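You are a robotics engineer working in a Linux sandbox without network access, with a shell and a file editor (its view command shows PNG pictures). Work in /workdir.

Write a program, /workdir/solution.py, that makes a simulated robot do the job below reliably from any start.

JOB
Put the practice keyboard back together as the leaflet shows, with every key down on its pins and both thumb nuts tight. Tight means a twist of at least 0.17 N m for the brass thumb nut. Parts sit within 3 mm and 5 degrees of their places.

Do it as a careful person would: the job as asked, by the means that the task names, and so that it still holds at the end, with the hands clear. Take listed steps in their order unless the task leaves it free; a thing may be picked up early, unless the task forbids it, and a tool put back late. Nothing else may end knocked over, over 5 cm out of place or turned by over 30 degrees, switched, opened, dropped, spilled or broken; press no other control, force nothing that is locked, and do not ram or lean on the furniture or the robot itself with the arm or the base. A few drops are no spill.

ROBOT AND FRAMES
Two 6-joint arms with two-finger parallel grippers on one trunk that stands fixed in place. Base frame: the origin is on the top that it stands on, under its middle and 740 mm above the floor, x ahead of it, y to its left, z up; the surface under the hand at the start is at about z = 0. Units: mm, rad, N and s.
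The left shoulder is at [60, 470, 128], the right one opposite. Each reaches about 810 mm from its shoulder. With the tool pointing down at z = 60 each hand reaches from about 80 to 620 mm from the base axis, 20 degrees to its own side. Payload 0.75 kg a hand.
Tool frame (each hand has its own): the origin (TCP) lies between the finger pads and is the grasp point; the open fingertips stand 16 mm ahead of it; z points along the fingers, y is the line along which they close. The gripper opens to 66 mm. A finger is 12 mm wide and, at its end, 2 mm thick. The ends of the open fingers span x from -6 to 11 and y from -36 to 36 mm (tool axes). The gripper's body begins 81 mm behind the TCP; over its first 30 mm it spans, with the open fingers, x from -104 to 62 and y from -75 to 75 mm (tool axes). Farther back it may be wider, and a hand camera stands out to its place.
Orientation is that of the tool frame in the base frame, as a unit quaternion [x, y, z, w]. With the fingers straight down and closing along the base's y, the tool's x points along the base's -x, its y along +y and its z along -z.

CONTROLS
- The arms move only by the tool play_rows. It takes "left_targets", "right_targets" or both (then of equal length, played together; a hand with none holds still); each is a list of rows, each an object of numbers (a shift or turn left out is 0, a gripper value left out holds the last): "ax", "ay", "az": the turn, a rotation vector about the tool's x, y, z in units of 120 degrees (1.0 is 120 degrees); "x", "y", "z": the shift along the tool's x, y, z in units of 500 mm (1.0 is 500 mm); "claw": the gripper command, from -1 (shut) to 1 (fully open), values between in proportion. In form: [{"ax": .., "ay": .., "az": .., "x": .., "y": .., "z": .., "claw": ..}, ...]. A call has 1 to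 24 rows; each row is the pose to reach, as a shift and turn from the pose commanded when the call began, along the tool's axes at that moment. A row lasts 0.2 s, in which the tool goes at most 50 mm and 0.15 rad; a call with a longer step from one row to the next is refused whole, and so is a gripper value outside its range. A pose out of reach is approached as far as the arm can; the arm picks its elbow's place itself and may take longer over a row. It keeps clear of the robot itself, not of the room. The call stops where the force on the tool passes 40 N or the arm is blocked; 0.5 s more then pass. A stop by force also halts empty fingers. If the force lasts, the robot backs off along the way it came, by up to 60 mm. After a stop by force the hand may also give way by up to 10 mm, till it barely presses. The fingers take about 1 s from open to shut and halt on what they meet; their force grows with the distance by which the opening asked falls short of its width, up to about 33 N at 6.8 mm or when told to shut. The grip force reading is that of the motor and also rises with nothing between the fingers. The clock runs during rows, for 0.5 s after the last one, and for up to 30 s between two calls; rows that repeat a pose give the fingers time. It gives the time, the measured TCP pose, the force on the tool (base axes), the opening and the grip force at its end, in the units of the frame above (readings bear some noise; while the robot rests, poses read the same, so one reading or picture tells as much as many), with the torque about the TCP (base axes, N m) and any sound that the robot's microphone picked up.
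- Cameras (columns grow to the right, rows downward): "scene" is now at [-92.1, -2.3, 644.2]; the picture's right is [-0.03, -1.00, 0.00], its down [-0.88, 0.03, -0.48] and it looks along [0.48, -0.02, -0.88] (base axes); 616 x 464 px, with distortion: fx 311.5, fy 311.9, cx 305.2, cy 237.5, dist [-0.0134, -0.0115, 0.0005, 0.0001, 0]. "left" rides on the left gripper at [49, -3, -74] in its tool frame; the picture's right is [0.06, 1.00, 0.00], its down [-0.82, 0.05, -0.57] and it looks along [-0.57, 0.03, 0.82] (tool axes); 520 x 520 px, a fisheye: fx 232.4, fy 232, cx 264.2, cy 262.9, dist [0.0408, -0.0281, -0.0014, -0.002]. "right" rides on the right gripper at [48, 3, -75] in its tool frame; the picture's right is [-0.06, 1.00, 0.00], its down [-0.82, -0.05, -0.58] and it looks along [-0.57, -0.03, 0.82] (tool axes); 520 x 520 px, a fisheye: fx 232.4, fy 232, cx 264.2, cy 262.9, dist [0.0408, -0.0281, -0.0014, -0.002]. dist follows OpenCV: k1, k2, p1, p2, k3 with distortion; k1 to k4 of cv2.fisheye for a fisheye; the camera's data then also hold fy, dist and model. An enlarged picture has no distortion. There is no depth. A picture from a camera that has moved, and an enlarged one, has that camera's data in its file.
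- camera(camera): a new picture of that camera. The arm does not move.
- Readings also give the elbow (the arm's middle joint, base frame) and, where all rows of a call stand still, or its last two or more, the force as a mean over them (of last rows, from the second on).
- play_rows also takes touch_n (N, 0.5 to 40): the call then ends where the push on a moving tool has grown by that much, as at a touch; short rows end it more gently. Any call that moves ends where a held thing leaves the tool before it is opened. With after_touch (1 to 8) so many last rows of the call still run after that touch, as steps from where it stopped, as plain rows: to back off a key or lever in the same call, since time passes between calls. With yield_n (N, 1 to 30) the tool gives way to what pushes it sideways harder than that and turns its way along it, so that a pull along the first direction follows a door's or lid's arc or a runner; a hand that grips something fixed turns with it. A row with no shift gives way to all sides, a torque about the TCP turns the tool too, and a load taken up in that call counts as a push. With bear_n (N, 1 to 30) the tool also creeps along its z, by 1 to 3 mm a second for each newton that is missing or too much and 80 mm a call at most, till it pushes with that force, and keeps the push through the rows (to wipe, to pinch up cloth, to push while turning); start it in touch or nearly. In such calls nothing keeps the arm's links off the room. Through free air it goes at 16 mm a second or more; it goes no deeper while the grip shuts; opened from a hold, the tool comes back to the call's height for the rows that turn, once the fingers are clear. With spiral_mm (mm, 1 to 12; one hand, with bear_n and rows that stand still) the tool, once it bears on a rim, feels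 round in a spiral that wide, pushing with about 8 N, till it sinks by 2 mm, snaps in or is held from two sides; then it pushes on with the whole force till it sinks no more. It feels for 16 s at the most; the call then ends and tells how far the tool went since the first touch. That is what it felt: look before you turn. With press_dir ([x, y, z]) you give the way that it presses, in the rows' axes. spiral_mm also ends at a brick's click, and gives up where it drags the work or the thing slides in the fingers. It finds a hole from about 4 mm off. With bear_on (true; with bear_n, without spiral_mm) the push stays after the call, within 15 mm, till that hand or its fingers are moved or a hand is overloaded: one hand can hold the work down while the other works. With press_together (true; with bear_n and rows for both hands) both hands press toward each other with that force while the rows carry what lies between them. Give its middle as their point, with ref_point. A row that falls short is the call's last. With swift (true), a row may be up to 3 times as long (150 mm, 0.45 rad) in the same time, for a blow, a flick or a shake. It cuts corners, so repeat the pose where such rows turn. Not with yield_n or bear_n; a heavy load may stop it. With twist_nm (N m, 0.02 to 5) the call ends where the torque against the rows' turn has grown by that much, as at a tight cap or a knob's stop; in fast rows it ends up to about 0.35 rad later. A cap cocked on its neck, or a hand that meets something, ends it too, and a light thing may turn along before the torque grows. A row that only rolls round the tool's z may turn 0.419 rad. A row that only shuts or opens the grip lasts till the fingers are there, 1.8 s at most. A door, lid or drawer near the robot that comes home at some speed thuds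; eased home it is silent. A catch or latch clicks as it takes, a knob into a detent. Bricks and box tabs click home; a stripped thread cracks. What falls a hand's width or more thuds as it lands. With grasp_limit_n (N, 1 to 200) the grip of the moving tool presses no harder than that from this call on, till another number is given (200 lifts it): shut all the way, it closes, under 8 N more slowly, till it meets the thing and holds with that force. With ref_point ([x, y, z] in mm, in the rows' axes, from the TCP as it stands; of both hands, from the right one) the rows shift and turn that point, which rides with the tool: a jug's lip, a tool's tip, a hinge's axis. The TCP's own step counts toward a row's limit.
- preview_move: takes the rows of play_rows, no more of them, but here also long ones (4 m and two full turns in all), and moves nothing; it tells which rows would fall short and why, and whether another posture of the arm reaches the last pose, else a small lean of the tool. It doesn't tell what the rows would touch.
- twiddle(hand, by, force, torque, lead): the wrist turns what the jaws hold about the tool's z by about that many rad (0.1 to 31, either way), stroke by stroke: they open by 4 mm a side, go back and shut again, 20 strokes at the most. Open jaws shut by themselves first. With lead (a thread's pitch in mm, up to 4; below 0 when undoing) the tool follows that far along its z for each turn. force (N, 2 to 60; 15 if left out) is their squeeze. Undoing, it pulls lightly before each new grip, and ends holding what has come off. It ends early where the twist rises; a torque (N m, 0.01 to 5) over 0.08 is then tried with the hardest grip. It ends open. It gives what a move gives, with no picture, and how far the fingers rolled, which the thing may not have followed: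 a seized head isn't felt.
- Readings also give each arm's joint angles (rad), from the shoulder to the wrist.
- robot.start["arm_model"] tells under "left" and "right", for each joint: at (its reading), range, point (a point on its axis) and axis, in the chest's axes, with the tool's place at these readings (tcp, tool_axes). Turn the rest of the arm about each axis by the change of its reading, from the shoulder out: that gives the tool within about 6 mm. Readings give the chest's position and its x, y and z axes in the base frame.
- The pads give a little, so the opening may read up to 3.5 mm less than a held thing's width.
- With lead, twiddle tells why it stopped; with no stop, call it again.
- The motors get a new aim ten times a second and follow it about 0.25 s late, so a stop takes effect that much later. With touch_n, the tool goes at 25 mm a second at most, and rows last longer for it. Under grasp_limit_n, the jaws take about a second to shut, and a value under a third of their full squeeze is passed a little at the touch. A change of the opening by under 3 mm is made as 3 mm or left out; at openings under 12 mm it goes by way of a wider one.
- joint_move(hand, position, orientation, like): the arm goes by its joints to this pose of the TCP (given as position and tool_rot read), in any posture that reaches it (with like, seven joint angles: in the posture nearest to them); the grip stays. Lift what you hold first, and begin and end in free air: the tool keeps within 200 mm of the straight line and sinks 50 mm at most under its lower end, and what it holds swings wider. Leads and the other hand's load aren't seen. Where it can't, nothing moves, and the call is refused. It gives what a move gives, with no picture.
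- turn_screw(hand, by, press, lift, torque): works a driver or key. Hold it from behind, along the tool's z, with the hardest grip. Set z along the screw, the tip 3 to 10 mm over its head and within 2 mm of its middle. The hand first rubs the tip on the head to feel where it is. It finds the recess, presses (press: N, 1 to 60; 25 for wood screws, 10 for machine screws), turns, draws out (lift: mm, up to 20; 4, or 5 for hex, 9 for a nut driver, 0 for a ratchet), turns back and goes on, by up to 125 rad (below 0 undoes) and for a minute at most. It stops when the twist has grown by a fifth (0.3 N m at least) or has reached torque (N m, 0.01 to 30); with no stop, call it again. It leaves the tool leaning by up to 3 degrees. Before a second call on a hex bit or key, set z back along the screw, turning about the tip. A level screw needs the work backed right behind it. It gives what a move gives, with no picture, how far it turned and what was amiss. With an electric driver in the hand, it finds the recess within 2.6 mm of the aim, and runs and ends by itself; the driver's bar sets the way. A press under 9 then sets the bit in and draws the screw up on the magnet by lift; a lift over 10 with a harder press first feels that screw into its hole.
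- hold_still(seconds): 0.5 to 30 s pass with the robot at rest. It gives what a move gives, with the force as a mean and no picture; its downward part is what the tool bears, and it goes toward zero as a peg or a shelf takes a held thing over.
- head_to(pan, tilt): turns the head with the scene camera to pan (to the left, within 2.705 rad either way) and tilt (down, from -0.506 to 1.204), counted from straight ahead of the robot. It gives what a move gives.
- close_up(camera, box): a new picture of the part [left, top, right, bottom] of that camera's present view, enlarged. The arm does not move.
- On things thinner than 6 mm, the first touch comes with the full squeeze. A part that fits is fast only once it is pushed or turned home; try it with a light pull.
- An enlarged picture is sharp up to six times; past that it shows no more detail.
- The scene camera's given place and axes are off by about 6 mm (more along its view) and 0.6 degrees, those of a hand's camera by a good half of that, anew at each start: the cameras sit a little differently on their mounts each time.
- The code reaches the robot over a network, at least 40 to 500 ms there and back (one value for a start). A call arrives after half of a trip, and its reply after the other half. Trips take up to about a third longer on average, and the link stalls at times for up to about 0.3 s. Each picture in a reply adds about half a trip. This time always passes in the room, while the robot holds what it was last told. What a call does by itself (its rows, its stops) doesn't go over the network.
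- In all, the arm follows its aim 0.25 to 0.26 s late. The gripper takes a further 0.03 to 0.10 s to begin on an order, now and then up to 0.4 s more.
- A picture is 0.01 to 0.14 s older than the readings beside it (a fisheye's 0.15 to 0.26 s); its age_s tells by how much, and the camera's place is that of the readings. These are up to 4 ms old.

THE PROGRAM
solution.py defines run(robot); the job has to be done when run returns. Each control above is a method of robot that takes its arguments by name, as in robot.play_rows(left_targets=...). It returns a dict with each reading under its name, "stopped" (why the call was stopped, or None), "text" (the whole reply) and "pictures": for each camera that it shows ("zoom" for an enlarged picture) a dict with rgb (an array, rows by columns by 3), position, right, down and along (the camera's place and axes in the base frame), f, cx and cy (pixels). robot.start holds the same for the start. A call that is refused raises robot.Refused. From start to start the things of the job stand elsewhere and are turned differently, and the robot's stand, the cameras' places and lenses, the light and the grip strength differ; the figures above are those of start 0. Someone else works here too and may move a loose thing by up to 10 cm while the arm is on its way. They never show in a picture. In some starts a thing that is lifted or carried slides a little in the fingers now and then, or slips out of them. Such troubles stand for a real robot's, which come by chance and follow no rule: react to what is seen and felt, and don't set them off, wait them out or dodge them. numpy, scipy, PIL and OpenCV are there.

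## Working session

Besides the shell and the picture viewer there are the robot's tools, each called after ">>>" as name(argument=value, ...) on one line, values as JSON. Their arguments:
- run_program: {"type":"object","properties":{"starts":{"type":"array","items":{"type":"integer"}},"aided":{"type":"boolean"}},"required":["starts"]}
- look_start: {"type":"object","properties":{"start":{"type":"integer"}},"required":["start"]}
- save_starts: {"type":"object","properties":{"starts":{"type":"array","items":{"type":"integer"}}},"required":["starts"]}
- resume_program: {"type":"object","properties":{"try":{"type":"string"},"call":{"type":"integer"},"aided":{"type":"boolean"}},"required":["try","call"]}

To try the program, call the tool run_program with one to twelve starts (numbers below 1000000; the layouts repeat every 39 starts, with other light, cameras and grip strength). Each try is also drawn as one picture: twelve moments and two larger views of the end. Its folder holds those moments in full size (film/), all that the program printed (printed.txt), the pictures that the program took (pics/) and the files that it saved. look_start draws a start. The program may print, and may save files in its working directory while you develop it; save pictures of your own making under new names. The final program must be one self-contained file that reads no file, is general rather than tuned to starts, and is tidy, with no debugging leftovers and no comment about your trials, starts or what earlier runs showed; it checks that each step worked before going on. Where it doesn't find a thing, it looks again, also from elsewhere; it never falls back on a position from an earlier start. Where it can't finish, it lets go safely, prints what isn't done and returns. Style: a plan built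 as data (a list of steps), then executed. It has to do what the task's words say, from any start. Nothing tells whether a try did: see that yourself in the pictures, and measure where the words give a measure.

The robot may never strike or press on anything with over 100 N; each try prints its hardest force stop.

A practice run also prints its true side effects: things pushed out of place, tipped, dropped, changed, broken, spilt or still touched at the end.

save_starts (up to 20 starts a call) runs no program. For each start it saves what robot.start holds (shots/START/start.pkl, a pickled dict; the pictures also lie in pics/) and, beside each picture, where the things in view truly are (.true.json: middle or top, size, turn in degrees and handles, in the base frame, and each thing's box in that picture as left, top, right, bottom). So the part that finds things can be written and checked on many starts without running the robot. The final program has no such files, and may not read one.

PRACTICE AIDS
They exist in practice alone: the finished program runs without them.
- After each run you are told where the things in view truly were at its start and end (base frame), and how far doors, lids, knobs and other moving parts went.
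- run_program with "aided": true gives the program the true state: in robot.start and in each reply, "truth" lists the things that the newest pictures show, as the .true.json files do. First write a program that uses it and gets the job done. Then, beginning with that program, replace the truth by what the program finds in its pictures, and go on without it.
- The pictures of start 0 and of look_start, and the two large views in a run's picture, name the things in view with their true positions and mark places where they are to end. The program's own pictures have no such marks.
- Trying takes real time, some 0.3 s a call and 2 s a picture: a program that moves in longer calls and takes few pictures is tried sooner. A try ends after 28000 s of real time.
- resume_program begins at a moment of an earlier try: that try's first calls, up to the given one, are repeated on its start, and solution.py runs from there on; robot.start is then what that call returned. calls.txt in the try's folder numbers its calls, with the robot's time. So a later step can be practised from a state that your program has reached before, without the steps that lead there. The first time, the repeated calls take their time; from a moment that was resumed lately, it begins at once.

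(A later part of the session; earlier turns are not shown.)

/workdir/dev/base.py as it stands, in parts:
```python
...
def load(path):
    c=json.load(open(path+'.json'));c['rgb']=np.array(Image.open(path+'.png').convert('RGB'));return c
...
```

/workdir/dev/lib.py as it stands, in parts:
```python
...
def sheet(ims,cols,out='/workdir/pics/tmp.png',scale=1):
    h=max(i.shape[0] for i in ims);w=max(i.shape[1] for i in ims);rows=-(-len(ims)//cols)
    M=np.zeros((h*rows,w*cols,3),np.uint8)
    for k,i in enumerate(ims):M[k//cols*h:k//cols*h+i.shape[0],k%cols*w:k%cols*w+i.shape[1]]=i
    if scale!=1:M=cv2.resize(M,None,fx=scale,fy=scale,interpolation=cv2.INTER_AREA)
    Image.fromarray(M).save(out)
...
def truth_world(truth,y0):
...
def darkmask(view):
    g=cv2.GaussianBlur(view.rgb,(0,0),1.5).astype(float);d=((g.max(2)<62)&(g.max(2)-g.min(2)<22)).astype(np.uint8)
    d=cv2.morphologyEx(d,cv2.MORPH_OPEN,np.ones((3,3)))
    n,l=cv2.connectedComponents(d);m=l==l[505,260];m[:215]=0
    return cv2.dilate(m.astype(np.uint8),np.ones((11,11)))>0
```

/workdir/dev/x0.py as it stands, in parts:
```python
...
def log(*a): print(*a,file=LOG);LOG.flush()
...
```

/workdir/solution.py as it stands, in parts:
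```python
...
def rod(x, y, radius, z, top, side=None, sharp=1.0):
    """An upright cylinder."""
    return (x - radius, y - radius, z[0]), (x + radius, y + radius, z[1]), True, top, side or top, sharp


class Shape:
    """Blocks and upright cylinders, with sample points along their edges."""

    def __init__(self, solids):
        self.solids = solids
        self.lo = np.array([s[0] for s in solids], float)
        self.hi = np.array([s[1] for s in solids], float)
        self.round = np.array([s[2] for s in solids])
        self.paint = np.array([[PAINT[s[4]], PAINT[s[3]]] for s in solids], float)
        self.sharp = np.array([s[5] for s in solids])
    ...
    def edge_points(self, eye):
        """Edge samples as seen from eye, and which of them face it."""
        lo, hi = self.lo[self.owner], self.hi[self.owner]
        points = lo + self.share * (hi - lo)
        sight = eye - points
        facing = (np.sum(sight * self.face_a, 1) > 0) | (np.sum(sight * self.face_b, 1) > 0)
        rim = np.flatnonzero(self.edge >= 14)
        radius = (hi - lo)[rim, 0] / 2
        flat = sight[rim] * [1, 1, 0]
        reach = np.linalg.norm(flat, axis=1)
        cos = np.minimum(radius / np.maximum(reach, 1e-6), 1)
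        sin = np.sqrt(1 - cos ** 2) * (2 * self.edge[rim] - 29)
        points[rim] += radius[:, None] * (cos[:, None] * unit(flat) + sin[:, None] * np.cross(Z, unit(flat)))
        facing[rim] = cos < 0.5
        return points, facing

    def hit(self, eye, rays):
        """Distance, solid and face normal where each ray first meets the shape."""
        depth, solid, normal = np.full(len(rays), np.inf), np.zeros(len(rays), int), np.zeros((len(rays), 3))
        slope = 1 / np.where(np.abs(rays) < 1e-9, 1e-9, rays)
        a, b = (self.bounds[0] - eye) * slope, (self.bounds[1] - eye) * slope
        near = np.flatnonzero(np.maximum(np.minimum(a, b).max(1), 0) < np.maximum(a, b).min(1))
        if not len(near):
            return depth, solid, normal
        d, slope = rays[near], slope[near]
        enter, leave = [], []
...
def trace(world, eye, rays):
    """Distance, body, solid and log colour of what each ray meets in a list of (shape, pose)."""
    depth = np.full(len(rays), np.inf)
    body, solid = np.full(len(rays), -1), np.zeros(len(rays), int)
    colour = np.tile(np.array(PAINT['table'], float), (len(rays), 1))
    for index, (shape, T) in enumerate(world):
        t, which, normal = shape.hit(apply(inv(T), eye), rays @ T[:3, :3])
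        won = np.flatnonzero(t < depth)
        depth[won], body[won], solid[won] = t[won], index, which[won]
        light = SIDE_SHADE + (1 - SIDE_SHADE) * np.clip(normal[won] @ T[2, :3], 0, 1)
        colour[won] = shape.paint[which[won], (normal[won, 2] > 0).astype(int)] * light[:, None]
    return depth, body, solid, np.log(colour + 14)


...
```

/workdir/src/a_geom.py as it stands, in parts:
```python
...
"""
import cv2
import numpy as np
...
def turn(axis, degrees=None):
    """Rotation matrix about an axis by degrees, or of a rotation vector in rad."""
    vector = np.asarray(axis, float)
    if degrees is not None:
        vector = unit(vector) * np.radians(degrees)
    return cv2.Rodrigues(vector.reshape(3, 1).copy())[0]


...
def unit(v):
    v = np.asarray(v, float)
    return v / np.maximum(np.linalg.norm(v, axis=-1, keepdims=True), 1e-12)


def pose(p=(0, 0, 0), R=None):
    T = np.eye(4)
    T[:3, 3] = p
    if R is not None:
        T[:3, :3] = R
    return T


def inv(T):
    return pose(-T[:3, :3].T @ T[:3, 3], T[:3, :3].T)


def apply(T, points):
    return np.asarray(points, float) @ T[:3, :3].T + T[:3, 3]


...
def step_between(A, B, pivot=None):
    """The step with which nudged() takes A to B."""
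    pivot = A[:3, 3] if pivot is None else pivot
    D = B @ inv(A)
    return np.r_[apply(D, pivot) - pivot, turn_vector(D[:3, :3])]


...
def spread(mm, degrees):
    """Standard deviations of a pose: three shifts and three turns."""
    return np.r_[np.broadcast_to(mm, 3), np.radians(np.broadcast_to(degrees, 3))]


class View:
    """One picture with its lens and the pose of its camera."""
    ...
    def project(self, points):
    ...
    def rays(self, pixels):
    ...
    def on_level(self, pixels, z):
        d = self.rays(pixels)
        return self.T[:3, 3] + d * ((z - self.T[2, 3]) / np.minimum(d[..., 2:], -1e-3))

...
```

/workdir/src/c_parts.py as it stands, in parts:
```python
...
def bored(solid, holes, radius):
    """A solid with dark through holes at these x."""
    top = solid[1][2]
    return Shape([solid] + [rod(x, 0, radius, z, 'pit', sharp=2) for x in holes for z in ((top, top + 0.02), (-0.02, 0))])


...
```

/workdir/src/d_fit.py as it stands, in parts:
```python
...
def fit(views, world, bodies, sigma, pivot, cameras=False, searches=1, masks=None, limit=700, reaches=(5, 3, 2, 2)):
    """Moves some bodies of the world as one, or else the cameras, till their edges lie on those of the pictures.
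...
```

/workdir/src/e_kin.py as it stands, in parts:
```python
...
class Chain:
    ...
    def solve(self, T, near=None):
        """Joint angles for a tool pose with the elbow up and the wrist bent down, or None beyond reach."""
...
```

View /workdir/pics/tmp.png

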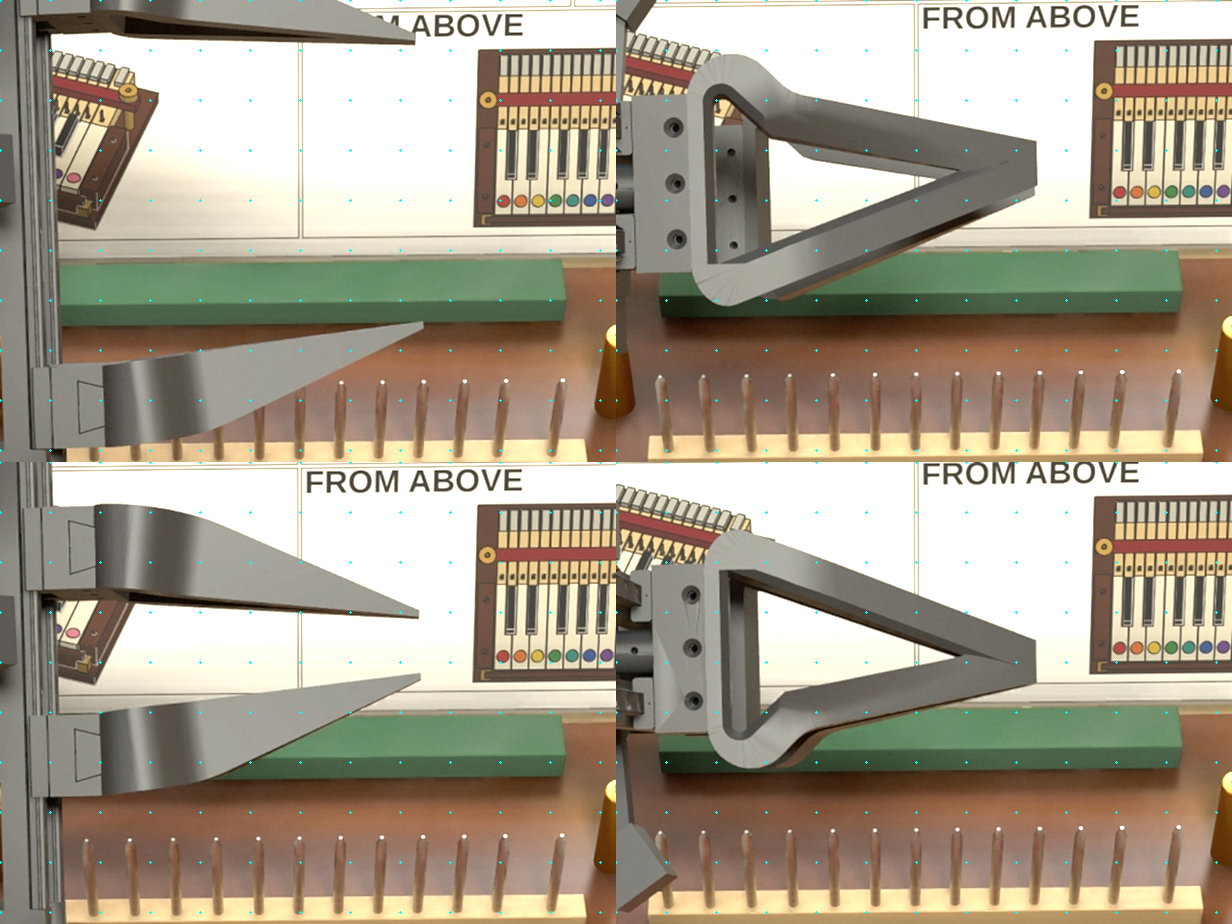

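```bash
cd /workdir; cat > /tmp/a.py <<'E'
exec(open('/workdir/dev/lib.py').read())
rec,st=pickle.load(open('runs/014_start35/rec.pkl','rb'))
R=[r for r in rec if r['name']=='fingers'];print([r['gap'] for r in R])
g=lambda im,gain=1.8:(255*(np.clip(im/255.*gain,0,1))**.85).astype(np.uint8)
S=[r for r in rec if r['name']=='side']
a=cv2.resize(g(R[0]['hand']['rgb'])[190:320,110:420],None,fx=4,fy=4,interpolation=cv2.INTER_CUBIC)
b=cv2.resize(g(R[3]['hand']['rgb'])[190:320,110:420],None,fx=4,fy=4,interpolation=cv2.INTER_CUBIC)
sheet([a,b],1,'pics/tmp.png');sheet([g(r['hand']['rgb'],1.4) for r in (R[0],R[4],S[0],S[1])],2,'pics/tmp2.png')
E
python /tmp/a.py
```

```text
[66.0, 49.9, 33.0, 13.0, 0.0]
```

View /workdir/pics/tmp.png

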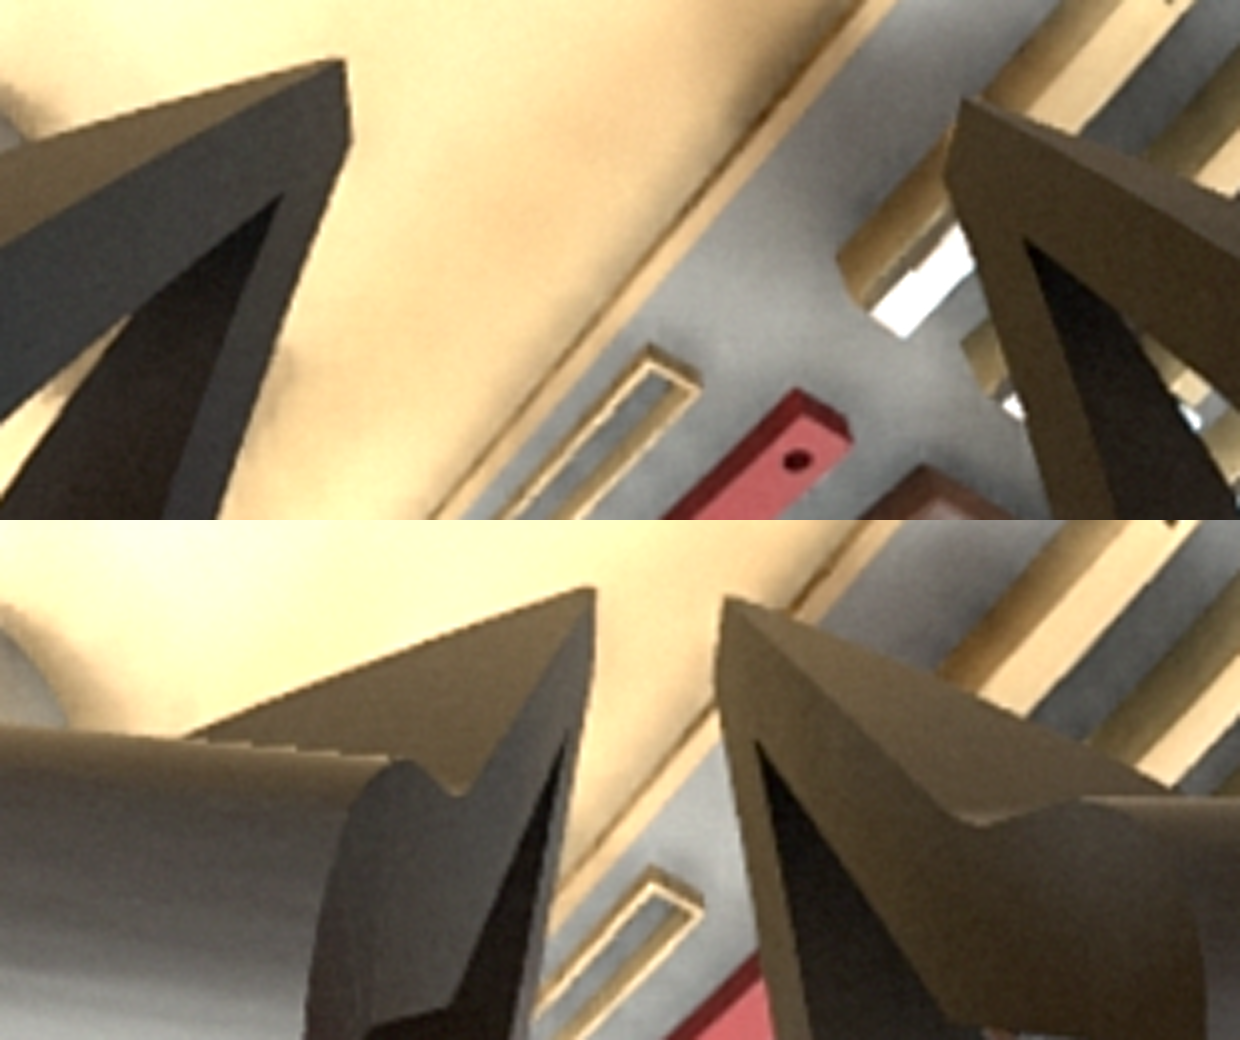

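View /workdir/pics/tmp2.png

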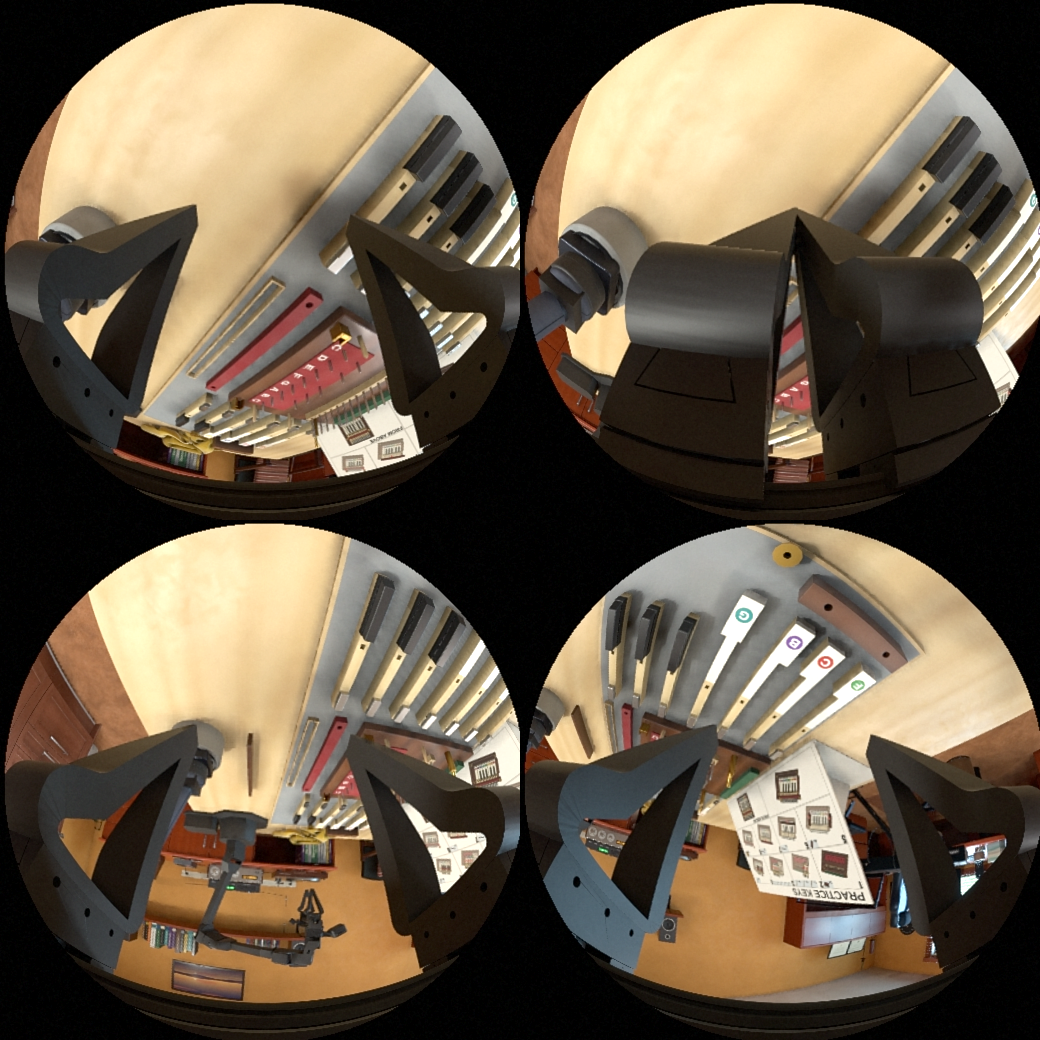

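```bash
cd /workdir; cat > src/b_shape.py <<'E'
# ------------------------------------------------------------ solid models

PAINT = {
    'wood': (205, 170, 110), 'ivory': (225, 215, 190), 'ebony': (42, 40, 38), 'lead': (160, 150, 140),
    'hole': (55, 42, 22), 'pit': (22, 12, 8), 'walnut': (98, 60, 42), 'felt': (140, 40, 38), 'green': (50, 88, 48),
    'brass': (170, 122, 40), 'steel': (105, 75, 58), 'mat': (112, 108, 98), 'table': (178, 142, 92),
    'crimson': (122, 36, 36), 'dowel': (170, 128, 76), 'robot': (38, 36, 34), 'paper': (215, 205, 190),
    'red': (185, 52, 46), 'orange': (222, 112, 40), 'yellow': (220, 180, 36), 'leaf': (62, 140, 66),
    'teal': (48, 150, 140), 'blue': (48, 82, 160), 'purple': (122, 72, 150), 'pink': (220, 112, 140),
}
SIDE_SHADE = 0.58

Solid = namedtuple('Solid', 'corners round top side sharp')


def box(x, y, z, top, side=None, sharp=1.0, taper=None):
    """A block between the limits x, y and z; taper gives other limits x and y at its upper end.

    sharp weighs its edges in a fit.
    """
    ends = ((x, y), taper or (x, y))
    corners = [[[(sorted(ends[k][0])[i], sorted(ends[k][1])[j], z[k]) for k in (0, 1)] for j in (0, 1)] for i in (0, 1)]
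    return Solid(np.array(corners, float), False, top, side or top, sharp)


def rod(x, y, radius, z, top, side=None, sharp=1.0):
    """An upright cylinder."""
    return box((x - radius, x + radius), (y - radius, y + radius), z, top, side, sharp)._replace(round=True)


def within(corners, share):
    """Points at these shares of the way through a block, along each of its axes."""
    weights = np.stack([1 - share, share], -1)
    return np.einsum('ni,nj,nk,ijkc->nc', *weights.transpose(1, 0, 2), corners)


class Shape:
    """Blocks and upright cylinders, with sample points along their edges."""

    def __init__(self, solids):
        self.solids = solids
        corners = np.array([s.corners for s in solids])
        self.round = np.array([s.round for s in solids])
        self.paint = np.array([[PAINT[s.side], PAINT[s.top]] for s in solids], float)
        self.sharp = np.array([s.sharp for s in solids])
        self.centre = corners.mean((1, 2, 3))
        self.radius = (corners[:, 1, 0, 0, 0] - corners[:, 0, 0, 0, 0]) / 2
        faces = np.stack([corners.take(end, axis).reshape(-1, 4, 3) for axis in (1, 2, 3) for end in (0, 1)], 1)
        normals = unit(np.cross(faces[:, :, 3] - faces[:, :, 0], faces[:, :, 2] - faces[:, :, 1]))
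        self.normals = normals * np.sign(np.sum(normals * (faces.mean(2) - self.centre[:, None]), 2))[..., None]
        self.levels = np.sum(self.normals * faces.mean(2), 2)
        self.bounds = np.array([corners.min((0, 1, 2, 3)), corners.max((0, 1, 2, 3))])
        self.corners = np.array([[self.bounds[i, 0], self.bounds[j, 1], self.bounds[k, 2]]
                                 for i in (0, 1) for j in (0, 1) for k in (0, 1)])
        self.middle = self.bounds.mean(0)
        rows = [row for i in range(len(solids)) if solids[i].sharp for row in self._edge_samples(i)]
        self.owner, self.edge, self.points, self.along, self.face_a, self.face_b = (
            map(np.array, zip(*rows)) if rows else [None] * 6)

    def _edge_samples(self, i):
        corners = self.solids[i].corners
        size = np.ptp(corners.reshape(8, 3), axis=0)
        ends = (1,) if size[2] < 0.3 else (0, 1)
        if self.round[i]:
            count = int(max(10, size[0] * 2))
            for a in np.arange(count) * 2 * np.pi / count:
                out = np.array([np.cos(a), np.sin(a), 0])
                for e in ends:
                    point = self.centre[i] + self.radius[i] * out + (e - 0.5) * size[2] * Z
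                    yield i, 12 + e, point, np.cross(Z, out), out, (2 * e - 1) * Z
            for height in np.arange(0.75, size[2], 1.5):
                yield from ((i, 14 + e, self.centre[i] + (height - size[2] / 2) * Z, Z, 0 * Z, 0 * Z) for e in (0, 1))
            return
        for axis in np.flatnonzero(size >= 1):
            b, c = (axis + 1) % 3, (axis + 2) % 3
            count = int(np.clip(size[axis] / 1.2, 3, 12 + size[axis] / 3))
            for e, (sb, sc) in enumerate(((0, 0), (0, 1), (1, 0), (1, 1))):
                share = np.zeros((count, 3))
                share[:, axis], share[:, b], share[:, c] = (np.arange(count) + 0.8) / (count + 0.6), sb, sc
                if axis == 2 or share[0, 2] in ends:
                    points = within(corners, share)
                    along, one, two = unit(points[1] - points[0]), self.normals[i, 2 * b + sb], self.normals[i, 2 * c + sc]
                    yield from ((i, 4 * axis + e, point, along, one, two) for point in points)

    def edge_points(self, eye):
        """Edge samples as seen from eye, and which of them face it."""
        points = self.points.copy()
        sight = eye - points
        facing = (np.sum(sight * self.face_a, 1) > 0) | (np.sum(sight * self.face_b, 1) > 0)
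        rim = np.flatnonzero(self.edge >= 14)
        radius = self.radius[self.owner[rim]]
        flat = sight[rim] * [1, 1, 0]
        cos = np.minimum(radius / np.maximum(np.linalg.norm(flat, axis=1), 1e-6), 1)
        sin = np.sqrt(1 - cos ** 2) * (2 * self.edge[rim] - 29)
        points[rim] += radius[:, None] * (cos[:, None] * unit(flat) + sin[:, None] * np.cross(Z, unit(flat)))
        facing[rim] = cos < 0.5
        return points, facing

    def skin(self, spacing):
        """Points all over the surface."""
        found = []
        for solid in self.solids:
            size = np.ptp(solid.corners.reshape(8, 3), axis=0)
            if size[2] > 0.3:
                share = np.stack(np.meshgrid(*(np.linspace(0, 1, int(s / spacing) + 2) for s in size)), -1).reshape(-1, 3)
                share = share[(np.abs(share - 0.5) == 0.5).any(1)]
                if solid.round:
                    share[:, :2] = 0.5 + (share[:, :2] - 0.5) / np.maximum(1, 2 * np.hypot(*(share[:, :2] - 0.5).T))[:, None]
                found.append(within(solid.corners, share))
        return np.vstack(found)

    def distance(self, points, far=25.0):
        """How far each point lies outside the shape, negative inside; exact before a face, and at most far."""
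        result = np.full(len(points), far)
        near = np.flatnonzero(np.all((points > self.bounds[0] - far) & (points < self.bounds[1] + far), 1))
        if len(near):
            over = np.einsum('nc,sfc->nsf', points[near], self.normals) - self.levels
            radial = np.linalg.norm(points[near, None, :2] - self.centre[self.round, :2], axis=2) - self.radius[self.round]
            over[:, self.round, :4] = radial[..., None]
            result[near] = np.minimum(over.max(2).min(1), far)
        return result

    def hit(self, eye, rays):
        """Distance, solid and face normal where each ray first meets the shape."""
        depth, solid, normal = np.full(len(rays), np.inf), np.zeros(len(rays), int), np.zeros((len(rays), 3))
        slope = 1 / np.where(np.abs(rays) < 1e-9, 1e-9, rays)
        a, b = (self.bounds[0] - eye) * slope, (self.bounds[1] - eye) * slope
        near = np.flatnonzero(np.maximum(np.minimum(a, b).max(1), 0) < np.maximum(a, b).min(1))
        if not len(near):
            return depth, solid, normal
        d = rays[near]
        pace = self.normals.transpose(1, 0, 2) @ d.T
        pace[np.abs(pace) < 1e-9] = 1e-9
        t = (self.levels - self.normals @ eye).T[..., None] / pace
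        enter, leave = np.where(pace < 0, t, -np.inf), np.where(pace > 0, t, np.inf)
        if self.round.any():
            centre = self.centre[self.round, :2] - eye[:2]
            flat = np.maximum(np.sum(d[:, :2] ** 2, 1), 1e-12)
            closest = centre @ d[:, :2].T / flat
            room = closest ** 2 - (np.sum(centre ** 2, 1) - self.radius[self.round] ** 2)[:, None] / flat
            half = np.where(room > 0, np.sqrt(np.abs(room)), -1)
            enter[:4, self.round], leave[:4, self.round] = closest - half, closest + half
        t = enter.max(0)
        t[(t >= leave.min(0)) | (t <= 0)] = np.inf
        first, rows = t.argmin(0), np.arange(len(near))
        depth[near], solid[near] = t[first, rows], first
        normal[near] = self.normals[first, enter[:, first, rows].argmax(0)]
        return depth, solid, normal


def trace(world, eye, rays):
    """Distance, body, solid and log colour of what each ray meets in a list of (shape, pose)."""
    depth = np.full(len(rays), np.inf)
    body, solid = np.full(len(rays), -1), np.zeros(len(rays), int)
    colour = np.tile(np.array(PAINT['table'], float), (len(rays), 1))
    for index, (shape, T) in enumerate(world):
        t, which, normal = shape.hit(apply(inv(T), eye), rays @ T[:3, :3])
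        won = np.flatnonzero(t < depth)
        depth[won], body[won], solid[won] = t[won], index, which[won]
        light = SIDE_SHADE + (1 - SIDE_SHADE) * np.clip(normal[won] @ T[2, :3], 0, 1)
        colour[won] = shape.paint[which[won], (normal[won, 2] > 0.9).astype(int)] * light[:, None]
    return depth, body, solid, np.log(colour + 14)


E
sed -i 's/^import cv2$/from collections import namedtuple\n\nimport cv2/' src/a_geom.py
sed -i 's/top = solid\[1\]\[2\]/top = solid.corners[..., 2].max()/' src/c_parts.py
cat >> dev/lib.py <<'E'
def render(view,world,step=1):
    w,h=view.size;uv=np.stack(np.meshgrid(np.arange(0,w,step),np.arange(0,h,step)),-1)
    r=view.rays(uv.reshape(-1,2));c=np.concatenate([trace(world,view.T[:3,3],r[i:i+20000])[3] for i in range(0,len(r),20000)])
    return (np.exp(c)-14).reshape(uv.shape[0],uv.shape[1],3).clip(0,255).astype(np.uint8)
E
cat > /tmp/a.py <<'E'
exec(open('/workdir/dev/lib.py').read())
M={'left':[],'right':[]};acc={'left':0,'right':0}
for n in range(39):
    st=pickle.load(open(f'shots/{n}/start.pkl','rb'))
    for side in M:
        T0=pose(st[side+'_position'],Rotation.from_quat(st[side+'_tool_rot']).as_matrix());v=View(st['pictures'][side])
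        M[side].append(np.r_[step_between(np.eye(4),inv(T0)@v.given),v.f,v.c])
for s in M:print(np.mean(M[s],0).round(4),np.std(M[s],0).round(4))
np.set_printoptions(precision=4)
for s in M:print(turn(np.mean(M[s],0)[3:6]),np.std(M[s],0)[3:6]*57)
# leaflet, per layout
ims=[]
for n in (0,1,4,7,12,20,25,32):
    st=pickle.load(open(f'shots/{n}/start.pkl','rb'));v=View(st['pictures']['scene'])
    ims.append(cv2.resize(v.rgb[0:260,120:500],None,fx=.8,fy=.8))
sheet(ims,4)
E
python /tmp/a.py; timeout 100 python dev/cal1.py | head -3
```

```text
[ 48.11  -3.05 -74.71  -0.49  -0.46   1.46 232.4  232.   264.2  262.9 ] [0.65 0.66 0.22 0.   0.   0.   0.   0.   0.   0.  ]
[ 48.01   2.68 -74.36  -0.47  -0.5    1.57 232.4  232.   264.2  262.9 ] [0.8  0.84 0.65 0.   0.   0.   0.   0.   0.   0.  ]
[[ 0.0602 -0.8167 -0.5739]
 [ 0.9982  0.0493  0.0345]
 [ 0.0002 -0.5749  0.8182]] [0.0859 0.0617 0.0578]
[[-0.0598 -0.8168 -0.5739]
 [ 0.9982 -0.049  -0.0343]
 [-0.0001 -0.5749  0.8182]] [0.0851 0.0841 0.0703]
35 left 0 0.69 700 [ 8.12  4.01  0.79  0.5   1.47 -0.05] [0.47 0.32 0.24 0.08 0.21 0.04] 0.3
35 left 1 0.68 700 [8.42 4.6  0.73 0.02 1.82 1.03] [0.29 0.31 0.18 0.11 0.12 0.06] 0.2
35 left 2 0.71 700 [ 6.86  8.91 -0.13 -0.02  2.05  1.09] [0.19 0.22 0.15 0.1  0.1  0.06] 0.2
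```

View /workdir/pics/tmp.png

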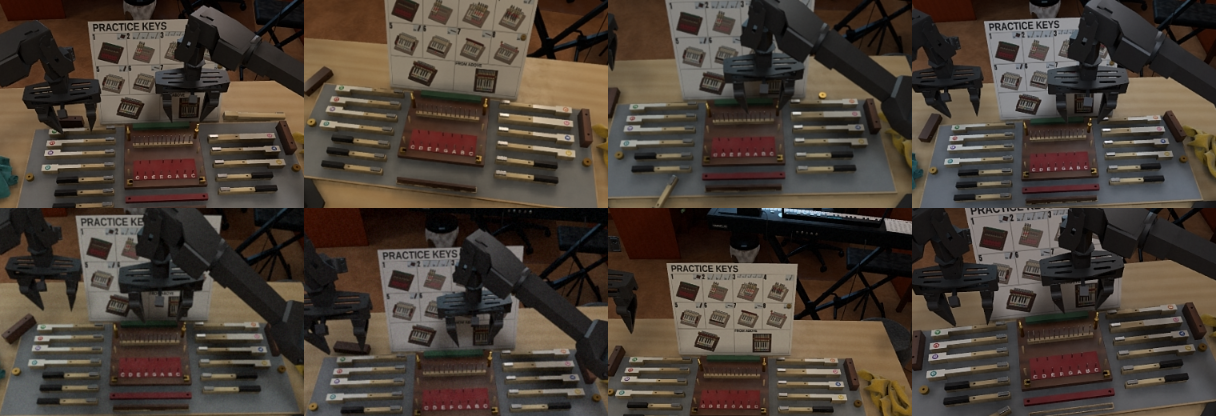

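```bash
cd /workdir; cat > /tmp/a.py <<'E'
exec(open('/workdir/dev/lib.py').read())
rec,st=pickle.load(open('runs/014_start35/rec.pkl','rb'))
W=truth_world(st['truth'],-20);B=[i for i in range(len(W)) if i!=1]
v=View(rec[0]['scene']);f=fit([v],W,B,spread(8,.6),np.array([400,0,30.]),cameras=True,searches=3);print(f.score,step_between(v.given,v.T))
g=lambda im,gain=1.5:(255*(np.clip(im/255.*gain,0,1))**.85).astype(np.uint8)
vs=[v]
for r in rec[-2:]:
    h=View(r['hand']);f=fit([h],W,B,spread(7,3),h.T[:3,3]+80*h.T[:3,2],cameras=True,searches=3,masks=[darkmask(h)]);print(f.score);vs.append(h)
out=pickle.load(open('/tmp/cal1.pkl','rb'));rec2=pickle.load(open('runs/013_start35/rec.pkl','rb'))[0]
for k in (2,3,4):
    h=View(rec2[k]['pic']);h.T=out[35,'left'][0][k]['T'];vs.append(h)
pickle.dump(vs,open('/tmp/vs35.pkl','wb')) if 0 else pickle.dump([(x.T,p) for x,p in zip(vs,[rec[0]['scene'],rec[-2]['hand'],rec[-1]['hand']]+[rec2[k]['pic'] for k in (2,3,4)])],open('/tmp/vs35.pkl','wb'))
Image.fromarray(cv2.resize(g(v.rgb),None,fx=2,fy=2,interpolation=cv2.INTER_CUBIC)).save('pics/tmp.png')
sheet([cv2.resize(g(x.rgb),None,fx=1.25,fy=1.25,interpolation=cv2.INTER_CUBIC) for x in vs[2:]],2,'pics/tmp2.png')
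E
python /tmp/a.py
```

```text
0.6179833927244934 [ 6.12 -1.78 -4.11  0.01 -0.   -0.01]
0.7132511703900076
0.6990128672602419
```

View /workdir/pics/tmp.png

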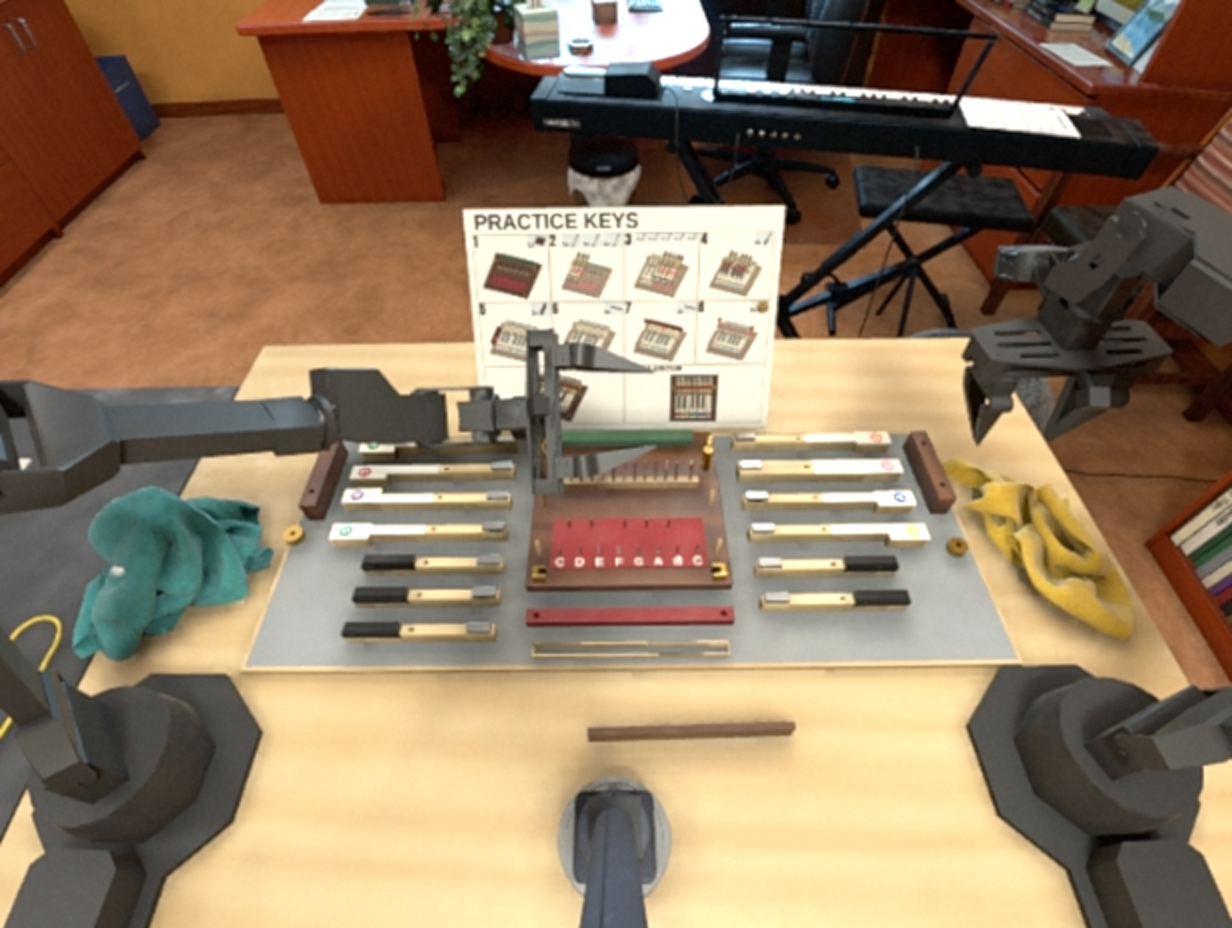

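View /workdir/pics/tmp2.png

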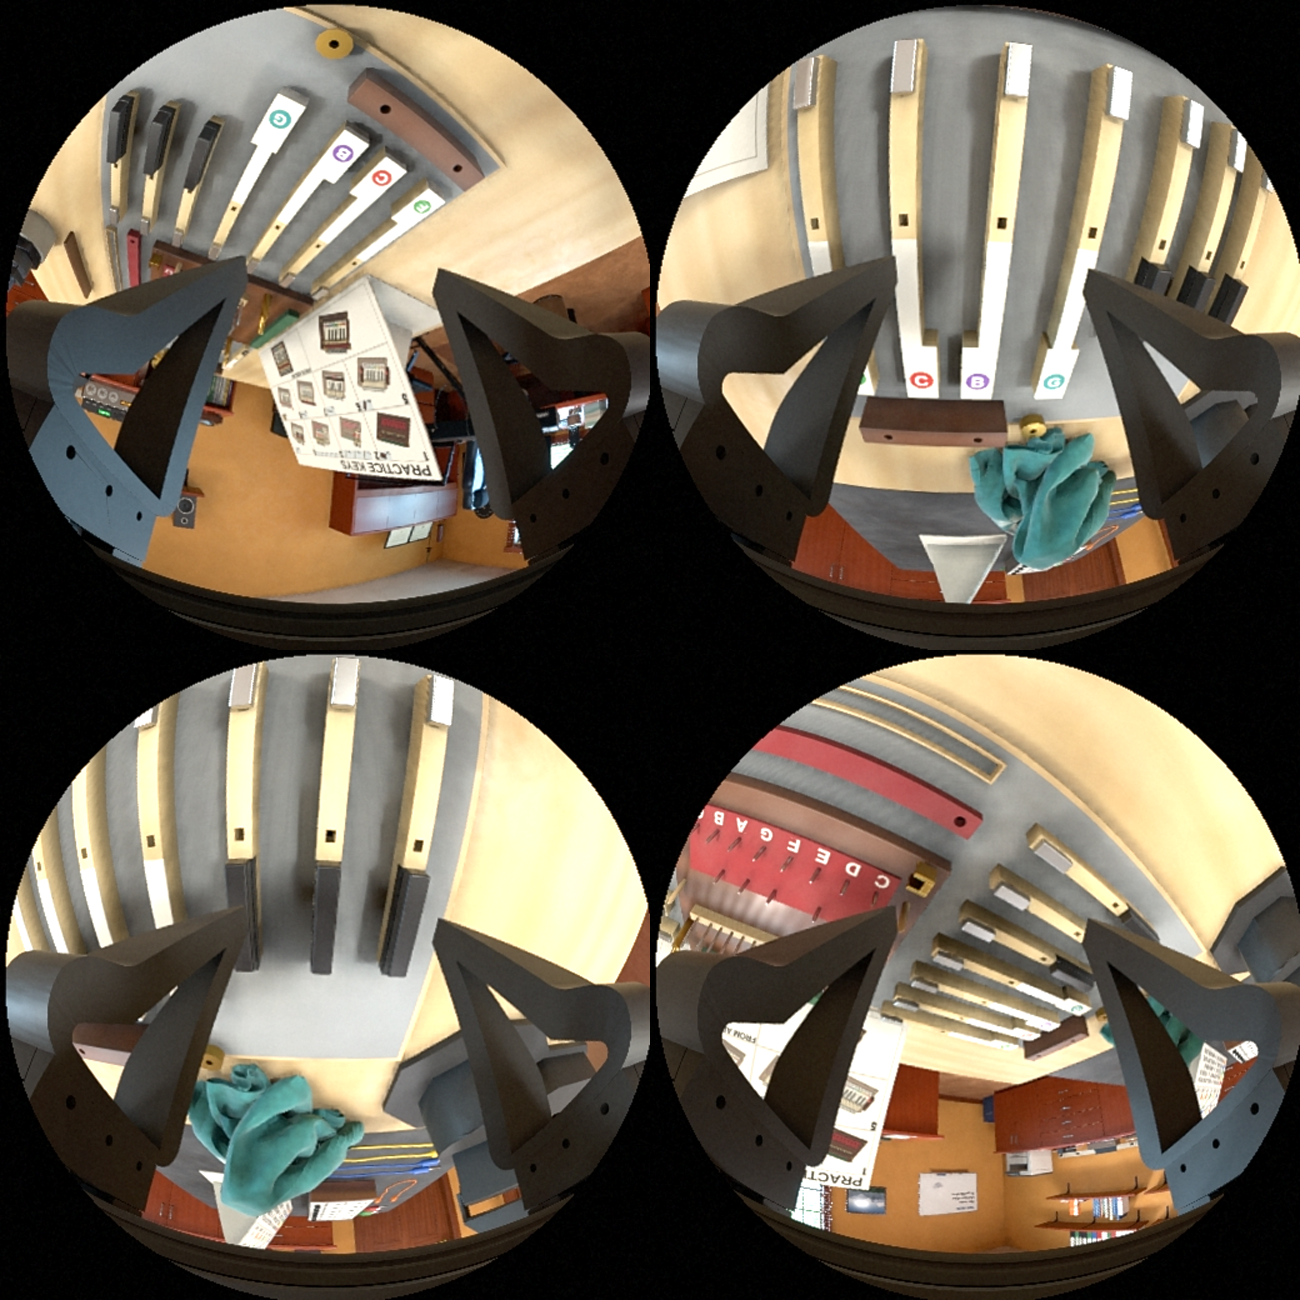

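```bash
cd /workdir; cat > /tmp/a.py <<'E'
exec(open('/workdir/dev/lib.py').read())
vs=[]
for T,p in pickle.load(open('/tmp/vs35.pkl','rb')):v=View(p);v.T=T;vs.append(v)
S=lambda u,v:(vs[0],(np.array([u,v])+.5)/2-.5)
def H(u,v):
    k=2+int(u>=650)+2*int(v>=650);return vs[k],(np.array([u%650,v%650])+.5)/1.25-.5
def tri(*o):
    A=0;b=0
    for v,p in o:
        d=v.rays(p);M=np.eye(3)-np.outer(d,d);A=A+M;b=b+M@v.T[:3,3]
    P=np.linalg.solve(A,b);return P-[402.7,-20,0],[np.linalg.norm(v.project(P)-p).round(1) for v,p in o]
lv=lambda o,z:o[0].on_level(o[1],z)-[402.7,-20,0]
print('leaf top',tri(S(464,209),H(443,478)),tri(S(785,206),H(300,464)))
print('leaf bot',lv(H(366,277),0),lv(S(768,428),0),lv(H(766,167),0),'back',lv(H(440,312),0))
print('mat',lv(S(245,668),8),lv(S(1020,661),8),lv(H(505,166),8))
print('tray',[lv(S(*p),14) for p in ((532,643),(730,640),(731,653),(532,656))])
print('post',[lv(S(*p),20)+[402.7,-20,0] for p in ((559,838),(671,838),(615,779))])
print('cloth',[lv(S(*p),10) for p in ((270,560),(945,465),(985,520),(75,640),(150,490),(1130,635))])
print('base',[lv(S(*p),10)+[402.7,-20,0] for p in ((262,733),(225,675),(968,728),(150,675))])
g=lambda im,gain=2.2:(255*(np.clip(im/255.*gain,0,1))**.8).astype(np.uint8)
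a=cv2.resize(g(vs[4].rgb)[150:280,160:360],None,fx=6,fy=6,interpolation=cv2.INTER_CUBIC)
b=cv2.resize(g(vs[2].rgb)[60:160,70:200],None,fx=6,fy=6,interpolation=cv2.INTER_CUBIC)
c=cv2.resize(g(vs[5].rgb,1.5)[60:210,190:300],None,fx=4,fy=4,interpolation=cv2.INTER_CUBIC)
sheet([a,np.hstack([b,c])],1)
E
python /tmp/a.py
```

```text
leaf top (array([279.79, 209.68, 264.06]), [np.float64(0.6), np.float64(0.8)]) (array([ 275.45, -209.93,  266.61]), [np.float64(0.7), np.float64(0.6)])
leaf bot [134.76 199.64   0.  ] [ 127.43 -215.4     0.  ] [130.56 209.25   0.  ] back [293.3  205.32   0.  ]
mat [-234.76  429.61    8.  ] [-235.12 -434.5     8.  ] [109.4 434.3   8. ]
tray [array([-209.8 ,  109.88,   14.  ]), array([-208.42, -112.72,   14.  ]), array([-223.51, -111.88,   14.  ]), array([-224.85,  108.75,   14.  ])]
post [array([ 2.22, 50.2 , 20.  ]), array([  1.47, -52.88,  20.  ]), array([51.67, -1.9 , 20.  ])]
cloth [array([-97.56, 447.91,  10.  ]), array([  45.15, -447.86,   10.  ]), array([ -47.71, -467.64,   10.  ]), array([-203.46,  643.92,   10.  ]), array([ 14.57, 656.51,  10.  ]), array([-208.47, -575.4 ,   10.  ])]
base [array([ 98.11, 364.84,  10.  ]), array([159.26, 428.  ,  10.  ]), array([  96.96, -368.29,   10.  ]), array([158.88, 513.65,  10.  ])]
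```

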